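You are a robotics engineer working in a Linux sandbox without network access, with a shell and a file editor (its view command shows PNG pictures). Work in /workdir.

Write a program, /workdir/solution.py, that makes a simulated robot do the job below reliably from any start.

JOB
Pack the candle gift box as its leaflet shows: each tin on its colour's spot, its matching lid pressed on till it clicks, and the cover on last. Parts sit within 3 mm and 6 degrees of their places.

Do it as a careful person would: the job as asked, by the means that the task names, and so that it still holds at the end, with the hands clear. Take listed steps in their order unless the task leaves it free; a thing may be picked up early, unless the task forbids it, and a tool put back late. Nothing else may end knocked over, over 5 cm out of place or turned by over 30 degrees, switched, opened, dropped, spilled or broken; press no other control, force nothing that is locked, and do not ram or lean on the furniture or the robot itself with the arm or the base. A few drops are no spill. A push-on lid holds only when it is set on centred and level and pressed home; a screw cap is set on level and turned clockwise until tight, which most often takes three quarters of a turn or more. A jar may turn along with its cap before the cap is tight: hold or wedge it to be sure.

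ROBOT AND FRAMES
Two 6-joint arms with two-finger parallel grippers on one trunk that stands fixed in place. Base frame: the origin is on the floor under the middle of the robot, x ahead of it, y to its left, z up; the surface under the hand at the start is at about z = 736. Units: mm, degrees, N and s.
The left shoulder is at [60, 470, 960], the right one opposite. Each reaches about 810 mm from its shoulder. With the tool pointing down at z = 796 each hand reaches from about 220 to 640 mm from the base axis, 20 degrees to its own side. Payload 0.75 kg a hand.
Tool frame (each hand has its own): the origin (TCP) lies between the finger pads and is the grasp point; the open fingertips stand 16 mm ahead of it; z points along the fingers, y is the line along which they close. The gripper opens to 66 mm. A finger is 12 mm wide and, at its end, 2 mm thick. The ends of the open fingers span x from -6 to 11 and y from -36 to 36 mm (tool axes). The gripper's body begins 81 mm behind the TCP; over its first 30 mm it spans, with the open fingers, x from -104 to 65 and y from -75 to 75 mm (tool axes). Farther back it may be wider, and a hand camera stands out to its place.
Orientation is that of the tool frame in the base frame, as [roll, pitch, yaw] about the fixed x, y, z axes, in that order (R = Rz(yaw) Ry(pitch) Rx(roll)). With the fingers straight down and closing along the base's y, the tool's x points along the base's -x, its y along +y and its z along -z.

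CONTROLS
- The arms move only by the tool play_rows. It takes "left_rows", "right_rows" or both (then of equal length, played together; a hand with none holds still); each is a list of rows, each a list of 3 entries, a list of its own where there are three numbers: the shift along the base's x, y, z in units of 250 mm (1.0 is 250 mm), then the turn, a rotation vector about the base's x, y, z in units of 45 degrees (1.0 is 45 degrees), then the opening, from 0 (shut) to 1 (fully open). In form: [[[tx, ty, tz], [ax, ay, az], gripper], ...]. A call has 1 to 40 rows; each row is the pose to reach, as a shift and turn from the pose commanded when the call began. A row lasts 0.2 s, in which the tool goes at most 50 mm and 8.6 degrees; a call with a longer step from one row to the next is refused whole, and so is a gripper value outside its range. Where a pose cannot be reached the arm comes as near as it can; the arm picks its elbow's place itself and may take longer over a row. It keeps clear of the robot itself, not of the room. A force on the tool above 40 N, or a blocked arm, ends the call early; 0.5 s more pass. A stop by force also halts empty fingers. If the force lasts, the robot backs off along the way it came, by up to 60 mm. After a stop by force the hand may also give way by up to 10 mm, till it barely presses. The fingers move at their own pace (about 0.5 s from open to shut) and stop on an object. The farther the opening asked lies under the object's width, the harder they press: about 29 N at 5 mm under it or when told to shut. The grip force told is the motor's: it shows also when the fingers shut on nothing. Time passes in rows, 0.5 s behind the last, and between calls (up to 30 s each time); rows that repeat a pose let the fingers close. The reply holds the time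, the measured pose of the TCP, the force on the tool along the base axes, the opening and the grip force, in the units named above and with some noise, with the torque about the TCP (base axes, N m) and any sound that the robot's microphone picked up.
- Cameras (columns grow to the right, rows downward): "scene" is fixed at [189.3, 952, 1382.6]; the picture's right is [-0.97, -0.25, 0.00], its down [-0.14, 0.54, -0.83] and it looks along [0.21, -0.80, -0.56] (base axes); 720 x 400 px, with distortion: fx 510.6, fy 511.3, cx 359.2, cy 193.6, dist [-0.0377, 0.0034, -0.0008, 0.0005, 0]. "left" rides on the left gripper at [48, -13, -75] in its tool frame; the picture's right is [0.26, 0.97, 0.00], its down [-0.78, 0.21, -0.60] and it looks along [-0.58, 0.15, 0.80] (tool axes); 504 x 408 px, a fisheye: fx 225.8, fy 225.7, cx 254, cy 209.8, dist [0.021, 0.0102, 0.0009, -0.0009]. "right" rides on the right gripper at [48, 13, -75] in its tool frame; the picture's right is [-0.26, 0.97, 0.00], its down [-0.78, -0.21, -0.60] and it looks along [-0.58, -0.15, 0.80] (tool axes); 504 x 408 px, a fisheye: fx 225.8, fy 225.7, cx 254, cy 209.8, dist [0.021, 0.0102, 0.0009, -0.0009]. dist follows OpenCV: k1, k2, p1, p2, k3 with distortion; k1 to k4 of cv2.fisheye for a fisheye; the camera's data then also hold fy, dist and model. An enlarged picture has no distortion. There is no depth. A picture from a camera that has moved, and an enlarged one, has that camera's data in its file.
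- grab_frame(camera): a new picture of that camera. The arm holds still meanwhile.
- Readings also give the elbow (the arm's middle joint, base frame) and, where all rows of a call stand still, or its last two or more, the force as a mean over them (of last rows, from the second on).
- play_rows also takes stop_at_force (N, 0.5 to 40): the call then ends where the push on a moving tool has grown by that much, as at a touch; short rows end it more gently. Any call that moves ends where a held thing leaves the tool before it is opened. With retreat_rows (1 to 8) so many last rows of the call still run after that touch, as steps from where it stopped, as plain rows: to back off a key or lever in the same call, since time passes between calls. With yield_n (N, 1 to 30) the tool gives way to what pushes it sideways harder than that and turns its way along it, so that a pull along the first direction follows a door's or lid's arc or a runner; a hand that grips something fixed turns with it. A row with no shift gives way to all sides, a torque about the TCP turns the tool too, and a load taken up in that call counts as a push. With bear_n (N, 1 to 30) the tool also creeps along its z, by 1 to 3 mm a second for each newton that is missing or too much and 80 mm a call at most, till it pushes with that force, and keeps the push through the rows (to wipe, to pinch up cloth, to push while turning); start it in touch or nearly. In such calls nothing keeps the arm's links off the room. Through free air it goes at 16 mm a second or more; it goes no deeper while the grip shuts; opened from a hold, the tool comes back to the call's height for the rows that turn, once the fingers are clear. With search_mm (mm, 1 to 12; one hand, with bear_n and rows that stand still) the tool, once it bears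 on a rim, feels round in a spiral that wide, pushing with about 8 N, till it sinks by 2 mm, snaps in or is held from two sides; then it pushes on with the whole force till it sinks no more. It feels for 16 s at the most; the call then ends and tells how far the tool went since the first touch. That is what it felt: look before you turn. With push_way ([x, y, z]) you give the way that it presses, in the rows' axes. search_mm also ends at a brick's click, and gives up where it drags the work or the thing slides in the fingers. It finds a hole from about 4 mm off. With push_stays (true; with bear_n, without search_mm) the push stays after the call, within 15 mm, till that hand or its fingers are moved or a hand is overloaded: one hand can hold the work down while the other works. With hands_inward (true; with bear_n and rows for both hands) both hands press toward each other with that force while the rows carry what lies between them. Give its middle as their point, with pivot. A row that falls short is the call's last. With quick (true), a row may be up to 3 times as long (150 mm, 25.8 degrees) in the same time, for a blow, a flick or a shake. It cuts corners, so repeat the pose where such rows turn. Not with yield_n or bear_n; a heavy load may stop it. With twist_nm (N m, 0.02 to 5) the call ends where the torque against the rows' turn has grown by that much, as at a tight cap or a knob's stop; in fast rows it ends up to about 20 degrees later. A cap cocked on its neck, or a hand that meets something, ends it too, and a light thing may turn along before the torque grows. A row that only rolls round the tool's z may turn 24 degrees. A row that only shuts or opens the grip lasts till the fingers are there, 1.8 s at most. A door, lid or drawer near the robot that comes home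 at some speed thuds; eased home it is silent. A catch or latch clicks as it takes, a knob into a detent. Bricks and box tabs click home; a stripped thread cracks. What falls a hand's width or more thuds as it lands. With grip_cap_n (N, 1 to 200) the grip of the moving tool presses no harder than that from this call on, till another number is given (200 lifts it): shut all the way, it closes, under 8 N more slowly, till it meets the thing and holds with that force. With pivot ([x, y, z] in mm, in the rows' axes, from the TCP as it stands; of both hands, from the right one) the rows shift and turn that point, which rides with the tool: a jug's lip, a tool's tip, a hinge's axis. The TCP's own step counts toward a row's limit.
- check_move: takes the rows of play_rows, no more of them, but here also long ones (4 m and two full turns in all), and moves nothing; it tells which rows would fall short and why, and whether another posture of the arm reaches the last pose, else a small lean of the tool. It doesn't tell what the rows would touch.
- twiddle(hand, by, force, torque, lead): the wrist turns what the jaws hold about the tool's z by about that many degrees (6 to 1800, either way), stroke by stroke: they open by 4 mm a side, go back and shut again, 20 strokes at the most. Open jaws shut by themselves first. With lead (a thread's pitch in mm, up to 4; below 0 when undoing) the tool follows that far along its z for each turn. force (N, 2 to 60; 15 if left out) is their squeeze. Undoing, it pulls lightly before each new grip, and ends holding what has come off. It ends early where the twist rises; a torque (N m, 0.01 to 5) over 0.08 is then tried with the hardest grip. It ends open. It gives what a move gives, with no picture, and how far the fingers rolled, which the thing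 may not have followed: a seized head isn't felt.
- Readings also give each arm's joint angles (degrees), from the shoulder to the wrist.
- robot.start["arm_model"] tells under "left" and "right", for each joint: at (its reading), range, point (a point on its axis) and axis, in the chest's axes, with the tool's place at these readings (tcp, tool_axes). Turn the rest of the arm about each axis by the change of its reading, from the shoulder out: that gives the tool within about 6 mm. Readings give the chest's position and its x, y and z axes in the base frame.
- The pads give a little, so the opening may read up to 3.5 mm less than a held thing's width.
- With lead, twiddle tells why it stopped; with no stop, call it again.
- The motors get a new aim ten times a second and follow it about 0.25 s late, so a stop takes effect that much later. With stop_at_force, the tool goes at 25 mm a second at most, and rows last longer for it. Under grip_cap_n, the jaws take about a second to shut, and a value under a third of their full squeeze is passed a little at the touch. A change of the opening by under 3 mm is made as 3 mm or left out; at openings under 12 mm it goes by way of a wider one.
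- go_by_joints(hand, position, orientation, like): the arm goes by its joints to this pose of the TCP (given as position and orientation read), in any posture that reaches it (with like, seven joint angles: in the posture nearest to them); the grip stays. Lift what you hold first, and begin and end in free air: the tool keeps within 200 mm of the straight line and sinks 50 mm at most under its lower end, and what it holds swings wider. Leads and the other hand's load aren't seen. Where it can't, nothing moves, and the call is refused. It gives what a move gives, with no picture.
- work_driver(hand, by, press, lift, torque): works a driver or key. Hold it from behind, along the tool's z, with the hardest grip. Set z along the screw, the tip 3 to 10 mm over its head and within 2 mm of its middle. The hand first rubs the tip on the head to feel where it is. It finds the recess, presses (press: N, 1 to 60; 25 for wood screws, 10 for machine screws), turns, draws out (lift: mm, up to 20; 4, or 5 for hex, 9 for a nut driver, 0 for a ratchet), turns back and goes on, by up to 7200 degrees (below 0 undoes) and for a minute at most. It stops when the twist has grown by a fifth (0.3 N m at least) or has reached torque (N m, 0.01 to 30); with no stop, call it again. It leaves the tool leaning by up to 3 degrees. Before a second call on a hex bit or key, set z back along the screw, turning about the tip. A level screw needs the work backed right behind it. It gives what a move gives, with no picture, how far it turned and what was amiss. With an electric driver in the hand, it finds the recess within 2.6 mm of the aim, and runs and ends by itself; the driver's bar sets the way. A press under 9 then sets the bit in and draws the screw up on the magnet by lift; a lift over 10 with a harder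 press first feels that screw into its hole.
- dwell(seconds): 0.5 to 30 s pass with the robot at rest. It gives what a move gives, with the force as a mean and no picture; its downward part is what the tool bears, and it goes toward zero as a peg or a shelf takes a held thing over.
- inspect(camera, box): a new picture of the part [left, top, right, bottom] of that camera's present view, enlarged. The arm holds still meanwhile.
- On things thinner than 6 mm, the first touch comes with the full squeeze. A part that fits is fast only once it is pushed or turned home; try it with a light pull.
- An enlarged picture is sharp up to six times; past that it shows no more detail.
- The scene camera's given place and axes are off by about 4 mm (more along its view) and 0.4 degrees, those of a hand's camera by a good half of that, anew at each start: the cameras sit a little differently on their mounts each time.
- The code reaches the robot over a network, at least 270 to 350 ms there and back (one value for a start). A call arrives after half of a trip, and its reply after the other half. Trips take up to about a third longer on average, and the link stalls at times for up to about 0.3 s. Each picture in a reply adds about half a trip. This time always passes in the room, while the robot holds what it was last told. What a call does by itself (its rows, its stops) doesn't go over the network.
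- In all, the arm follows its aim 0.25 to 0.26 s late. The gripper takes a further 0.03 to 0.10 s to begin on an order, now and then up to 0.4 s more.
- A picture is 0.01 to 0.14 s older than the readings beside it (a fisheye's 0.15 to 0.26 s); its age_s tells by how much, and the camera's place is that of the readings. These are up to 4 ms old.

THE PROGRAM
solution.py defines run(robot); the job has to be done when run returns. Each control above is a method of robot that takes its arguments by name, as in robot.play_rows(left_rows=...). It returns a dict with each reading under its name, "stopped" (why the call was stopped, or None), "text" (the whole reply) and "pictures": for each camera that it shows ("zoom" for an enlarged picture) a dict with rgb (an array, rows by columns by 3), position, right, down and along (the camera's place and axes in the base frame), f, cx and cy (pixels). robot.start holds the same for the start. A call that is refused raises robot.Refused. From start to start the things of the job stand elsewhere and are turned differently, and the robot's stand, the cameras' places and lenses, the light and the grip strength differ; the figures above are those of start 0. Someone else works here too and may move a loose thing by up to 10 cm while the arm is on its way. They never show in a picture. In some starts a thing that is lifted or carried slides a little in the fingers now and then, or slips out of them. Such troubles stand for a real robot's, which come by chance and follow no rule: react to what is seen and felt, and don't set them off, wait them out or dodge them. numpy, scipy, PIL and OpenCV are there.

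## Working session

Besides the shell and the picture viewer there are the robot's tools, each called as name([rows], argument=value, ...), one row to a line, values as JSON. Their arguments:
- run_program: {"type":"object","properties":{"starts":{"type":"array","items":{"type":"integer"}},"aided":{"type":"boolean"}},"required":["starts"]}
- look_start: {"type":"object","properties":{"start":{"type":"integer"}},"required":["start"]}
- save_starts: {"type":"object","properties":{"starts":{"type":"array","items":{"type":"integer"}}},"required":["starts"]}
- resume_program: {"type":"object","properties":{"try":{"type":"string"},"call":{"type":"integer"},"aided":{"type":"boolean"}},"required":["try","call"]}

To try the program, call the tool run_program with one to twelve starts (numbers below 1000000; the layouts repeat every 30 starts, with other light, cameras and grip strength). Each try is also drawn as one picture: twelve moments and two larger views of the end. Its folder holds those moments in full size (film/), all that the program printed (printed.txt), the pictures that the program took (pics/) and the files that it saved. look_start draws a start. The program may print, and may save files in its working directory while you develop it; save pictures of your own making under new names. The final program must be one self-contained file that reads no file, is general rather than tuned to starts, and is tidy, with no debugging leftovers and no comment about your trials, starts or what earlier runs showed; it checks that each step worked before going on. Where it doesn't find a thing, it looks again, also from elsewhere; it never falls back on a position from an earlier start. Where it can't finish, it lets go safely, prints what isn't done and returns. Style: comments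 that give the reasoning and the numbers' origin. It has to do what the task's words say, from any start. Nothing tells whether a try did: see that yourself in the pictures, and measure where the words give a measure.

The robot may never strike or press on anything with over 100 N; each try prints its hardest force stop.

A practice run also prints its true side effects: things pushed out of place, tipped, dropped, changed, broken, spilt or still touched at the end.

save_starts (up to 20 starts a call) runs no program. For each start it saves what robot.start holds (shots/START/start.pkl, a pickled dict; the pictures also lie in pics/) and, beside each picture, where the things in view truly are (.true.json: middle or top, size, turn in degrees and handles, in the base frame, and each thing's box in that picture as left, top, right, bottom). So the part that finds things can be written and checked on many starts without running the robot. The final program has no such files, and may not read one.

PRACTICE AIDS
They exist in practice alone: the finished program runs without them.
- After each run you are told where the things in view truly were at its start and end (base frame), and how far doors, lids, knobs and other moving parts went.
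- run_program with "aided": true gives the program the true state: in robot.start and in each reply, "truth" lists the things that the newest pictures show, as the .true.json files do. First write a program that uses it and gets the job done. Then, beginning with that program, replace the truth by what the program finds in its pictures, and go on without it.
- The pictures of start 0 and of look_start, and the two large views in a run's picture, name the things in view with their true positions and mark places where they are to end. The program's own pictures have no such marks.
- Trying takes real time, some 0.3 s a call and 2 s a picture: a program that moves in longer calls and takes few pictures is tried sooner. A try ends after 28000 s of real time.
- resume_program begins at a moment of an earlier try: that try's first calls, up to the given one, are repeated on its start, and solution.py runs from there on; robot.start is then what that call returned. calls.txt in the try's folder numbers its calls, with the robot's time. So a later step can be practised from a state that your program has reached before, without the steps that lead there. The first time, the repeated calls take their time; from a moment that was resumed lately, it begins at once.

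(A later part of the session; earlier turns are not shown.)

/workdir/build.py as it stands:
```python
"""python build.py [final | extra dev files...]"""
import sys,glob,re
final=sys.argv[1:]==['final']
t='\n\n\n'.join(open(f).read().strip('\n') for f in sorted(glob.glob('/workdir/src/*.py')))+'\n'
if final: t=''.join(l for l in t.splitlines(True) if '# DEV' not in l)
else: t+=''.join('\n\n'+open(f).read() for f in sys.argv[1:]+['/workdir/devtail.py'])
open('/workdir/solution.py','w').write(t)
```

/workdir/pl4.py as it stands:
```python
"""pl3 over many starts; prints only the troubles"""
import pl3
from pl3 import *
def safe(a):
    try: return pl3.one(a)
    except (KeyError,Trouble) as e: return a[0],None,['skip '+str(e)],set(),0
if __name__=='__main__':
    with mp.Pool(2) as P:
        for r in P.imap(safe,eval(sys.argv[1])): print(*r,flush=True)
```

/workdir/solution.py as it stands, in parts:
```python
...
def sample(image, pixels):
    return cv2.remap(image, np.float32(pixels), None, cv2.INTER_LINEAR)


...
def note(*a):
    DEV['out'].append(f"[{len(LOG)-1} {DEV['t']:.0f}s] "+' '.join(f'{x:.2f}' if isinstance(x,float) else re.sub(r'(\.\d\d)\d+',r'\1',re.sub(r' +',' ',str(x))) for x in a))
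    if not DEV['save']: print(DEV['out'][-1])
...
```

run_program(starts=[650,670,220,710,642,109,601], aided=true)

```text
start 650: the program ran to its end; ended at 1651 s after 846 calls; force stops 0; side effects: none; picture: runs/049_start650/film.png
truly, at the start (base frame, mm): teal gift box middle [590.0, 72.0, 762.0], turned -90.0 degrees; long divider middle [465.0, 334.0, 765.0], turned -91.0 degrees; short divider middle [429.0, 335.0, 765.0], turned -91.0 degrees; short divider middle [393.0, 336.0, 765.0], turned -91.0 degrees; purple candle tin middle [698.0, -171.0, 767.0], turned -128.0 degrees; pink candle tin middle [527.0, -268.0, 767.0], turned -108.0 degrees; yellow candle tin middle [709.0, -253.0, 767.0], turned -95.0 degrees; green candle tin middle [614.0, -175.0, 767.0], turned -77.0 degrees; blue candle tin middle [642.0, -90.0, 767.0], turned -66.0 degrees; orange candle tin middle [617.0, -259.0, 767.0], turned -43.0 degrees; long matchbox middle [458.0, 148.0, 767.0], turned -109.0 degrees; teal box cover middle [594.0, 327.0, 774.0], turned -80.0 degrees; purple tin lid middle [441.0, -110.0, 753.0], turned -95.0 degrees; pink tin lid middle [536.0, -176.0, 753.0], turned -93.0 degrees; yellow tin lid middle [432.0, -263.0, 753.0], turned -79.0 degrees; green tin lid middle [426.0, 32.0, 753.0], turned -90.0 degrees
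truly, at the end (base frame, mm): teal gift box middle [555.0, 76.0, 762.0], turned -90.0 degrees; teal box cover middle [555.0, 75.0, 789.0], turned -90.0 degrees; mould tube middle [439.0, -416.0, 781.0], turned -88.0 degrees; red tip plug middle [442.0, -495.0, 757.0], turned -88.0 degrees; mould tube middle [516.0, -413.0, 781.0], turned -88.0 degrees; divider rack middle [428.0, 335.0, 752.0], turned -92.0 degrees; brass wing nut middle [432.0, -634.0, 756.0], turned -76.0 degrees; red tip plug middle [520.0, -492.0, 757.0], turned -88.0 degrees; mould tube middle [594.0, -410.0, 781.0], turned -88.0 degrees; red tip plug middle [598.0, -489.0, 757.0], turned -88.0 degrees; mould stand middle [525.0, -700.0, 802.0], turned -88.0 degrees; mould tube middle [672.0, -407.0, 781.0], turned -88.0 degrees; red tip plug middle [676.0, -486.0, 757.0], turned -88.0 degrees
The gift box is packed.
TRUE 15 [('cover', (1.4, 0)), ('purple tin', (1.2, 0)), ('purple lid', (1.2, 0))] tilt 0
{'BLOCKED': 1, 'CENTRE': 0, 'FIND': 4, 'REFIT': 3, 'DRAW': 2}

start 670: the program ran to its end; ended at 1228 s after 611 calls; force stops 0; side effects: none; picture: runs/049_start670/film.png
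truly, at the start (base frame, mm): teal gift box middle [563.0, -393.0, 762.0], turned -130.0 degrees; long divider middle [659.0, -158.0, 765.0], turned -127.0 degrees; short divider middle [630.0, -136.0, 765.0], turned -127.0 degrees; short divider middle [601.0, -115.0, 765.0], turned -127.0 degrees; purple candle tin middle [475.0, -697.0, 767.0], turned -156.0 degrees; pink candle tin middle [278.0, -625.0, 767.0], turned -155.0 degrees; yellow candle tin middle [403.0, -745.0, 767.0], turned -145.0 degrees; green candle tin middle [394.0, -610.0, 767.0], turned -134.0 degrees; blue candle tin middle [477.0, -579.0, 767.0], turned -95.0 degrees; orange candle tin middle [341.0, -681.0, 767.0], turned -87.0 degrees; long matchbox middle [473.0, -257.0, 767.0], turned -143.0 degrees; teal box cover middle [750.0, -245.0, 774.0], turned -132.0 degrees; purple tin lid middle [333.0, -456.0, 753.0], turned -131.0 degrees; pink tin lid middle [336.0, -568.0, 753.0], turned -131.0 degrees; yellow tin lid middle [215.0, -573.0, 753.0], turned -129.0 degrees; green tin lid middle [413.0, -374.0, 753.0], turned -155.0 degrees
truly, at the end (base frame, mm): teal gift box middle [561.0, -392.0, 762.0], turned -130.0 degrees; long divider middle [569.0, -381.0, 763.0], turned -130.0 degrees; short divider middle [550.0, -405.0, 763.0], turned 140.0 degrees; short divider middle [589.0, -358.0, 763.0], turned 140.0 degrees; purple candle tin middle [631.0, -355.0, 770.0], turned 177.0 degrees; pink candle tin middle [593.0, -401.0, 770.0], turned -122.0 degrees; yellow candle tin middle [553.0, -447.0, 770.0], turned -97.0 degrees; green candle tin middle [585.0, -316.0, 770.0], turned -87.0 degrees; blue candle tin middle [548.0, -363.0, 770.0], turned -60.0 degrees; orange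 candle tin middle [508.0, -410.0, 770.0], turned -38.0 degrees; long matchbox middle [503.0, -462.0, 770.0], turned 140.0 degrees; teal box cover middle [562.0, -391.0, 789.0], turned -130.0 degrees; purple tin lid middle [631.0, -355.0, 786.0], turned -128.0 degrees; pink tin lid middle [593.0, -401.0, 786.0], turned -113.0 degrees; yellow tin lid middle [553.0, -447.0, 786.0], turned 10.0 degrees; green tin lid middle [585.0, -316.0, 786.0], turned -137.0 degrees
The gift box is packed.
TRUE 15 [('blue tin', (1.7, 0)), ('cover', (1.7, 0)), ('orange tin', (1.5, 0))] tilt 0
{'BLOCKED': 0, 'CENTRE': 1, 'FIND': 2, 'REFIT': 0, 'DRAW': 0}

start 220: the program ran to its end; ended at 1121 s after 555 calls; force stops 0; side effects: none; picture: runs/049_start220/film.png
truly, at the start (base frame, mm): teal gift box middle [563.0, -393.0, 763.0], turned -130.0 degrees; long divider middle [659.0, -158.0, 766.0], turned -127.0 degrees; short divider middle [630.0, -136.0, 766.0], turned -127.0 degrees; short divider middle [601.0, -114.0, 766.0], turned -127.0 degrees; purple candle tin middle [475.0, -696.0, 768.0], turned -156.0 degrees; pink candle tin middle [278.0, -625.0, 768.0], turned -155.0 degrees; yellow candle tin middle [403.0, -745.0, 768.0], turned -145.0 degrees; green candle tin middle [394.0, -610.0, 768.0], turned -134.0 degrees; blue candle tin middle [477.0, -579.0, 768.0], turned -95.0 degrees; orange candle tin middle [341.0, -681.0, 768.0], turned -87.0 degrees; long matchbox middle [473.0, -257.0, 768.0], turned -143.0 degrees; teal box cover middle [750.0, -245.0, 775.0], turned -132.0 degrees; purple tin lid middle [333.0, -456.0, 754.0], turned -131.0 degrees; pink tin lid middle [336.0, -568.0, 754.0], turned -131.0 degrees; yellow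 tin lid middle [215.0, -573.0, 754.0], turned -129.0 degrees; green tin lid middle [413.0, -374.0, 754.0], turned -155.0 degrees
truly, at the end (base frame, mm): teal gift box middle [561.0, -393.0, 763.0], turned -130.0 degrees; long divider middle [569.0, -382.0, 764.0], turned -130.0 degrees; short divider middle [550.0, -405.0, 764.0], turned 140.0 degrees; short divider middle [588.0, -359.0, 764.0], turned 140.0 degrees; pink candle tin middle [594.0, -402.0, 771.0], turned -120.0 degrees; yellow candle tin middle [554.0, -448.0, 771.0], turned -95.0 degrees; green candle tin middle [586.0, -316.0, 771.0], turned -85.0 degrees; orange candle tin middle [508.0, -409.0, 771.0], turned -53.0 degrees; long matchbox middle [503.0, -463.0, 771.0], turned 140.0 degrees; teal box cover middle [561.0, -393.0, 791.0], turned -131.0 degrees; purple tin lid middle [632.0, -356.0, 787.0], turned -124.0 degrees; pink tin lid middle [594.0, -402.0, 787.0], turned -111.0 degrees; yellow tin lid middle [554.0, -448.0, 787.0], turned 11.0 degrees; green tin lid middle [586.0, -316.0, 787.0], turned -152.0 degrees; blue tin lid middle [546.0, -362.0, 787.0], turned -135.0 degrees; orange tin lid middle [508.0, -409.0, 787.0], turned -124.0 degrees
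The gift box is packed.
TRUE 15 [('blue tin', (1.3, 0)), ('pink tin', (1.2, 0)), ('pink lid', (1.2, 0))] tilt 0
{'BLOCKED': 0, 'CENTRE': 0, 'FIND': 3, 'REFIT': 3, 'DRAW': 0}

start 710: the program ran to its end; ended at 1688 s after 838 calls; force stops 0; side effects: none; picture: runs/049_start710/film.png
truly, at the start (base frame, mm): teal gift box middle [590.0, 72.0, 764.0], turned -90.0 degrees; long divider middle [464.0, 334.0, 766.0], turned -91.0 degrees; short divider middle [428.0, 335.0, 766.0], turned -91.0 degrees; short divider middle [392.0, 336.0, 766.0], turned -91.0 degrees; purple candle tin middle [698.0, -171.0, 768.0], turned -128.0 degrees; pink candle tin middle [527.0, -268.0, 768.0], turned -108.0 degrees; yellow candle tin middle [709.0, -253.0, 768.0], turned -95.0 degrees; green candle tin middle [614.0, -175.0, 768.0], turned -77.0 degrees; blue candle tin middle [642.0, -90.0, 768.0], turned -66.0 degrees; orange candle tin middle [617.0, -259.0, 768.0], turned -43.0 degrees; long matchbox middle [458.0, 148.0, 768.0], turned -109.0 degrees; teal box cover middle [594.0, 327.0, 776.0], turned -80.0 degrees; purple tin lid middle [441.0, -110.0, 754.0], turned -95.0 degrees; pink tin lid middle [536.0, -176.0, 754.0], turned -93.0 degrees; yellow tin lid middle [432.0, -263.0, 754.0], turned -79.0 degrees; green tin lid middle [426.0, 32.0, 754.0], turned -90.0 degrees
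truly, at the end (base frame, mm): teal gift box middle [556.0, 73.0, 764.0], turned -90.0 degrees; teal box cover middle [556.0, 73.0, 791.0], turned -90.0 degrees; yellow candle middle [419.0, 549.0, 807.0], turned -88.0 degrees; mould tube middle [439.0, -416.0, 782.0], turned -88.0 degrees; candle rack middle [373.0, 575.0, 757.0], turned -88.0 degrees; red tip plug middle [442.0, -495.0, 759.0], turned -88.0 degrees; mould tube middle [517.0, -413.0, 782.0], turned -88.0 degrees; divider rack middle [427.0, 335.0, 754.0], turned -91.0 degrees; brass wing nut middle [433.0, -634.0, 758.0], turned -76.0 degrees; red tip plug middle [520.0, -492.0, 759.0], turned -88.0 degrees; mould tube middle [594.0, -410.0, 782.0], turned -88.0 degrees; red tip plug middle [598.0, -489.0, 759.0], turned -88.0 degrees; mould stand middle [525.0, -700.0, 804.0], turned -88.0 degrees; mould tube middle [672.0, -407.0, 782.0], turned -88.0 degrees; red tip plug middle [676.0, -485.0, 759.0], turned -88.0 degrees
Setback: stopped in row 7 (left hand): the held thing left the tool
The gift box is packed.
TRUE 15 [('purple lid', (1.6, 0)), ('green lid', (1.6, 0)), ('purple tin', (1.2, 0))] tilt 0
{'BLOCKED': 0, 'CENTRE': 0, 'FIND': 6, 'REFIT': 2, 'DRAW': 2}

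start 642: the program ran to its end; ended at 1428 s after 693 calls; force stops 0; side effects: none; picture: runs/049_start642/film.png
truly, at the start (base frame, mm): teal gift box middle [566.0, -2.0, 747.0], turned -90.0 degrees; long divider middle [438.0, 202.0, 749.0], turned -93.0 degrees; short divider middle [402.0, 203.0, 749.0], turned -93.0 degrees; short divider middle [366.0, 205.0, 749.0], turned -93.0 degrees; purple candle tin middle [701.0, -275.0, 751.0], turned -116.0 degrees; pink candle tin middle [493.0, -355.0, 751.0], turned -117.0 degrees; yellow candle tin middle [758.0, -363.0, 751.0], turned -92.0 degrees; green candle tin middle [590.0, -275.0, 751.0], turned -85.0 degrees; blue candle tin middle [591.0, -179.0, 751.0], turned -59.0 degrees; orange candle tin middle [594.0, -356.0, 751.0], turned -44.0 degrees; long matchbox middle [444.0, 8.0, 751.0], turned -106.0 degrees; teal box cover middle [546.0, 235.0, 759.0], turned -90.0 degrees; purple tin lid middle [398.0, -190.0, 737.0], turned -86.0 degrees; pink tin lid middle [515.0, -260.0, 737.0], turned -90.0 degrees; yellow tin lid middle [415.0, -360.0, 737.0], turned -92.0 degrees; green tin lid middle [442.0, -100.0, 737.0], turned -92.0 degrees
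truly, at the end (base frame, mm): teal gift box middle [529.0, -25.0, 747.0], turned -88.0 degrees; teal box cover middle [529.0, -26.0, 774.0], turned -88.0 degrees; red candle middle [310.0, 454.0, 790.0], turned -89.0 degrees; green candle middle [264.0, 453.0, 790.0], turned -89.0 degrees; blue candle middle [356.0, 455.0, 790.0], turned -89.0 degrees; yellow candle middle [402.0, 455.0, 790.0], turned -89.0 degrees; brass candle cup middle [309.0, 510.0, 751.0], turned -89.0 degrees; brass candle cup middle [263.0, 509.0, 751.0], turned -89.0 degrees; mould tube middle [398.0, -510.0, 765.0], turned -89.0 degrees; brass candle cup middle [355.0, 511.0, 751.0], turned -89.0 degrees; candle rack middle [357.0, 483.0, 740.0], turned -89.0 degrees; brass candle cup middle [401.0, 511.0, 751.0], turned -89.0 degrees; toadstool stem middle [454.0, 512.0, 769.0], turned -89.0 degrees; mould tube middle [476.0, -509.0, 765.0], turned -89.0 degrees; red tip plug middle [399.0, -589.0, 741.0], turned -89.0 degrees; red tip plug middle [477.0, -588.0, 741.0], turned -89.0 degrees
Setback: stopped in row 5 (right hand): the held thing left the tool
The gift box is packed.
TRUE 15 [('matchbox', (2.4, 0)), ('yellow tin', (1.4, 0)), ('blue tin', (1.4, 0))] tilt 0
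{'BLOCKED': 0, 'CENTRE': 0, 'FIND': 5, 'REFIT': 1, 'DRAW': 3}

start 109: the program ran to its end; ended at 1133 s after 584 calls; force stops 0; side effects: none; picture: runs/049_start109/film.png
truly, at the start (base frame, mm): teal gift box middle [286.0, 844.0, 765.0], turned -45.0 degrees; long divider middle [54.0, 897.0, 768.0], turned -55.0 degrees; short divider middle [25.0, 877.0, 768.0], turned -55.0 degrees; short divider middle [-5.0, 857.0, 768.0], turned -55.0 degrees; purple candle tin middle [539.0, 697.0, 769.0], turned -89.0 degrees; pink candle tin middle [476.0, 515.0, 769.0], turned -68.0 degrees; yellow candle tin middle [604.0, 646.0, 769.0], turned -49.0 degrees; green candle tin middle [475.0, 634.0, 769.0], turned -34.0 degrees; blue candle tin middle [402.0, 709.0, 769.0], turned 2.0 degrees; orange candle tin middle [535.0, 575.0, 769.0], turned 0.0 degrees; long matchbox middle [199.0, 746.0, 770.0], turned -36.0 degrees; teal box cover middle [120.0, 1006.0, 777.0], turned -45.0 degrees; purple tin lid middle [288.0, 578.0, 756.0], turned -49.0 degrees; pink tin lid middle [420.0, 571.0, 756.0], turned -43.0 degrees; yellow tin lid middle [413.0, 440.0, 756.0], turned -49.0 degrees; green tin lid middle [251.0, 654.0, 756.0], turned -35.0 degrees
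truly, at the end (base frame, mm): teal gift box middle [284.0, 839.0, 765.0], turned -44.0 degrees; teal box cover middle [284.0, 839.0, 792.0], turned -44.0 degrees; mould tube middle [512.0, 338.0, 784.0], turned -45.0 degrees; mould tube middle [567.0, 393.0, 784.0], turned -45.0 degrees; mould tube middle [621.0, 449.0, 784.0], turned -45.0 degrees; red tip plug middle [568.0, 282.0, 760.0], turned -45.0 degrees; red tip plug middle [623.0, 338.0, 760.0], turned -45.0 degrees; mould tube middle [676.0, 504.0, 784.0], turned -45.0 degrees
Setback: stopped in row 4 (left hand): the held thing left the tool
The gift box is packed.
TRUE 15 [('purple tin', (1.8, 0)), ('short divider0', (1.7, 0)), ('pink tin', (1.5, 0))] tilt 0
{'BLOCKED': 0, 'CENTRE': 0, 'FIND': 3, 'REFIT': 0, 'DRAW': 0}

start 601: the program ran to its end; ended at 1736 s after 841 calls; force stops 0; side effects: none; picture: runs/049_start601/film.png
truly, at the start (base frame, mm): teal gift box middle [594.0, 16.0, 757.0], turned -93.0 degrees; long divider middle [500.0, 274.0, 759.0], turned -98.0 degrees; short divider middle [465.0, 279.0, 759.0], turned -98.0 degrees; short divider middle [429.0, 284.0, 759.0], turned -98.0 degrees; purple candle tin middle [712.0, -238.0, 761.0], turned -146.0 degrees; pink candle tin middle [491.0, -311.0, 761.0], turned -116.0 degrees; yellow candle tin middle [711.0, -332.0, 761.0], turned -92.0 degrees; green candle tin middle [600.0, -231.0, 761.0], turned -81.0 degrees; blue candle tin middle [603.0, -149.0, 761.0], turned -63.0 degrees; orange candle tin middle [579.0, -323.0, 761.0], turned -51.0 degrees; long matchbox middle [478.0, 86.0, 761.0], turned -68.0 degrees; teal box cover middle [609.0, 271.0, 769.0], turned -92.0 degrees; purple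 tin lid middle [398.0, -125.0, 747.0], turned -100.0 degrees; pink tin lid middle [496.0, -218.0, 747.0], turned -90.0 degrees; yellow tin lid middle [399.0, -293.0, 747.0], turned -97.0 degrees; green tin lid middle [481.0, -36.0, 747.0], turned -101.0 degrees
truly, at the end (base frame, mm): teal gift box middle [598.0, 18.0, 757.0], turned -72.0 degrees; teal box cover middle [597.0, 17.0, 784.0], turned -72.0 degrees; mould tube middle [382.0, -456.0, 775.0], turned -93.0 degrees; red tip plug middle [378.0, -535.0, 751.0], turned -93.0 degrees; mould tube middle [460.0, -460.0, 775.0], turned -93.0 degrees; candle rack middle [408.0, 537.0, 750.0], turned -93.0 degrees; red tip plug middle [456.0, -539.0, 751.0], turned -93.0 degrees; brass wing nut middle [356.0, -672.0, 751.0], turned -81.0 degrees; mould tube middle [538.0, -464.0, 775.0], turned -93.0 degrees; red tip plug middle [534.0, -543.0, 751.0], turned -93.0 degrees; divider rack middle [463.0, 279.0, 747.0], turned -97.0 degrees; mould tube middle [616.0, -468.0, 775.0], turned -93.0 degrees; mould stand middle [442.0, -746.0, 797.0], turned -93.0 degrees; red tip plug middle [612.0, -547.0, 751.0], turned -93.0 degrees; pouring plate middle [567.0, -753.0, 757.0], turned -93.0 degrees; plate rest middle [567.0, -753.0, 746.0], turned -93.0 degrees
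The gift box is packed.
TRUE 15 [('yellow lid', (2.1, 0)), ('yellow tin', (1.8, 0)), ('green lid', (1.5, 0))] tilt 0
{'BLOCKED': 1, 'CENTRE': 0, 'FIND': 11, 'REFIT': 2, 'DRAW': 3}
```

```bash
cd /workdir; rm -rf old/src_v2; cp -r src old/src_v2; grep -h "FIND\|DRAW" runs/049_start601/notes.txt runs/049_start642/notes.txt | cut -c1-90; python build.py final; grep -n '.\{121,\}' solution.py | cut -c1-150; sed -n 1,34p solution.py; (nohup python pl4.py '[(n,n,2) for n in list(range(600,690))+[132,227,54,59]]' > tmp/pl4.txt 2>&1 &); sleep 560
```

```text
[31 84s] DRAW long divider [ 0. 18. 0. 0. -0. 21.] 7.28
[45 136s] FIND green tin [ 601.62 -230.82 760.48]
[48 147s] FIND yellow tin [ 712.09 -331.81 760.54]
[81 206s] FIND green tin [ 601.24 -230.25 760.52]
[84 217s] DRAW first short divider [ 1.02 -0.34 -0. 0. 0. -21.29] 13.88
[100 270s] FIND green tin [ 600.92 -230.43 760.57]
[135 354s] FIND purple tin [ 714.35 -237.01 760.72]
[172 430s] FIND purple tin [ 714.26 -236.94 760.72]
[174 436s] DRAW cover [ -0.96 -18.26 0. -0. 0. 20.53] 26.63
[191 494s] FIND pink tin [ 490.8 -311.19 760.76]
[261 623s] FIND purple tin [ 713.85 -236.97 760.92]
[333 751s] FIND purple tin [ 714.03 -237.29 760.96]
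[379 849s] FIND pink tin [ 490.92 -310.95 760.91]
[425 945s] FIND yellow tin [ 711.55 -332.27 761. ]
[31 82s] DRAW long divider [-12.73 12.73 0. -0. 0. 0. ] 5.30
[83 200s] FIND purple tin [ 693.44 -280.17 750.53]
[85 206s] DRAW first short divider [ 7.69 -8.44 0. 0. 0. -21.3 ] 7.69
[153 361s] DRAW cover [-33.91 -18.12 0. -0. 0. 18.73] 17.59
[197 483s] FIND green lid [ 434.56 -103.05 737.1 ]
[382 819s] FIND green lid [ 435.3 -103.23 737.26]
[617 1256s] FIND matchbox [445.8 -10.29 815.08]
[654 1341s] FIND purple tin [550.36 46.74 755.36]
"""Pack the candle gift box as its leaflet shows.

The leaflet's steps are: the long divider, the two short dividers, the six tins on their
spots, the six lids pressed on, the matchbox in the side pocket, and the cover.

The parts have about a millimetre of clearance, while the arms' readings are off by several
millimetres and degrees. So the program keeps a model of the kit, and fits its edges to every
picture from the hand cameras. One Kalman filter estimates the parts' poses together with the
arms' errors, and a part is lined up with its seat by what the cameras show of both.

The job is a loop: look for whatever is missing, pick the first step that is not seen to be
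done, plan a grip that suits both ends of the move, do it, and check it. A setback only leads
back to the top of that loop, so a part that was moved or dropped is found and taken again.

Units are mm, N and degrees, except that joint angles and twists are in radians.
Poses are 4 x 4 matrices, in the base frame unless they are called local.
"""
import contextlib
import itertools
from typing import NamedTuple

import cv2
import numpy as np
from numpy import degrees, radians
from numpy.linalg import inv, norm
from scipy.linalg import block_diag, eigvalsh
from scipy.spatial import ConvexHull
from scipy.spatial.transform import Rotation

HANDS = ("left", "right")
UP = np.array([0.0, 0.0, 1.0])


# ---------------------------------------------------------------- poses
```

```bash
cd /workdir && for i in $(seq 56); do pgrep -f 'python pl4' >/dev/null || break; sleep 10; done; wc -l tmp/pl4.txt; grep -v '\[\]' tmp/pl4.txt | cut -c1-300 | sed 's/{.*//'; grep -c "'" tmp/pl4.txt
```

```text
31 tmp/pl4.txt
0
```

```bash
cd /workdir && python build.py final && cp solution.py old/final_v2.py && grep -c "note(\|DEV\|traceback\|open(" solution.py; python -m pyflakes solution.py 2>&1 | head -5; python -c "
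import random;r=random.SystemRandom();L=r.sample(range(30),24);print([30*r.randrange(400,33000)+l for l in L])"; uptime; wc -l tmp/pl4.txt
```

```text
0
python3.13: No module named pyflakes
[854992, 388406, 662621, 142092, 918588, 835547, 713064, 34889, 702237, 752500, 344773, 903203, 518719, 604921, 349923, 157144, 779076, 621488, 947121, 988945, 397355, 813300, 817490, 440398]
 13:30:55 up 14:47,  0 users,  load average: 2.06, 1.86, 1.74
31 tmp/pl4.txt
```

```bash
cd /workdir && ps aux --sort=-%cpu | head -6 | cut -c1-170; tail -2 tmp/pl4.txt | cut -c1-80
```

```text
USER       PID %CPU %MEM    VSZ   RSS TTY      STAT START   TIME COMMAND
root         1  0.5  0.3  67232 14580 ?        S<Ll Jan03   5:08 /process_api --firecracker-init --addr 0.0.0.0:2024 --max-ws-buffer-size 32768 --block-local-connections 
root      3578  0.4  0.0      0     0 ?        I    00:44   3:32 [kdamond.0]
629 [7, 7] [] {(370.0, 220.0), (310.0, 210.0), (250.0, 160.0), (450.0, 240.0), (
630 [7, 7] [] {(370.0, 220.0), (250.0, 160.0), (250.0, 150.0), (540.0, 260.0), (
```

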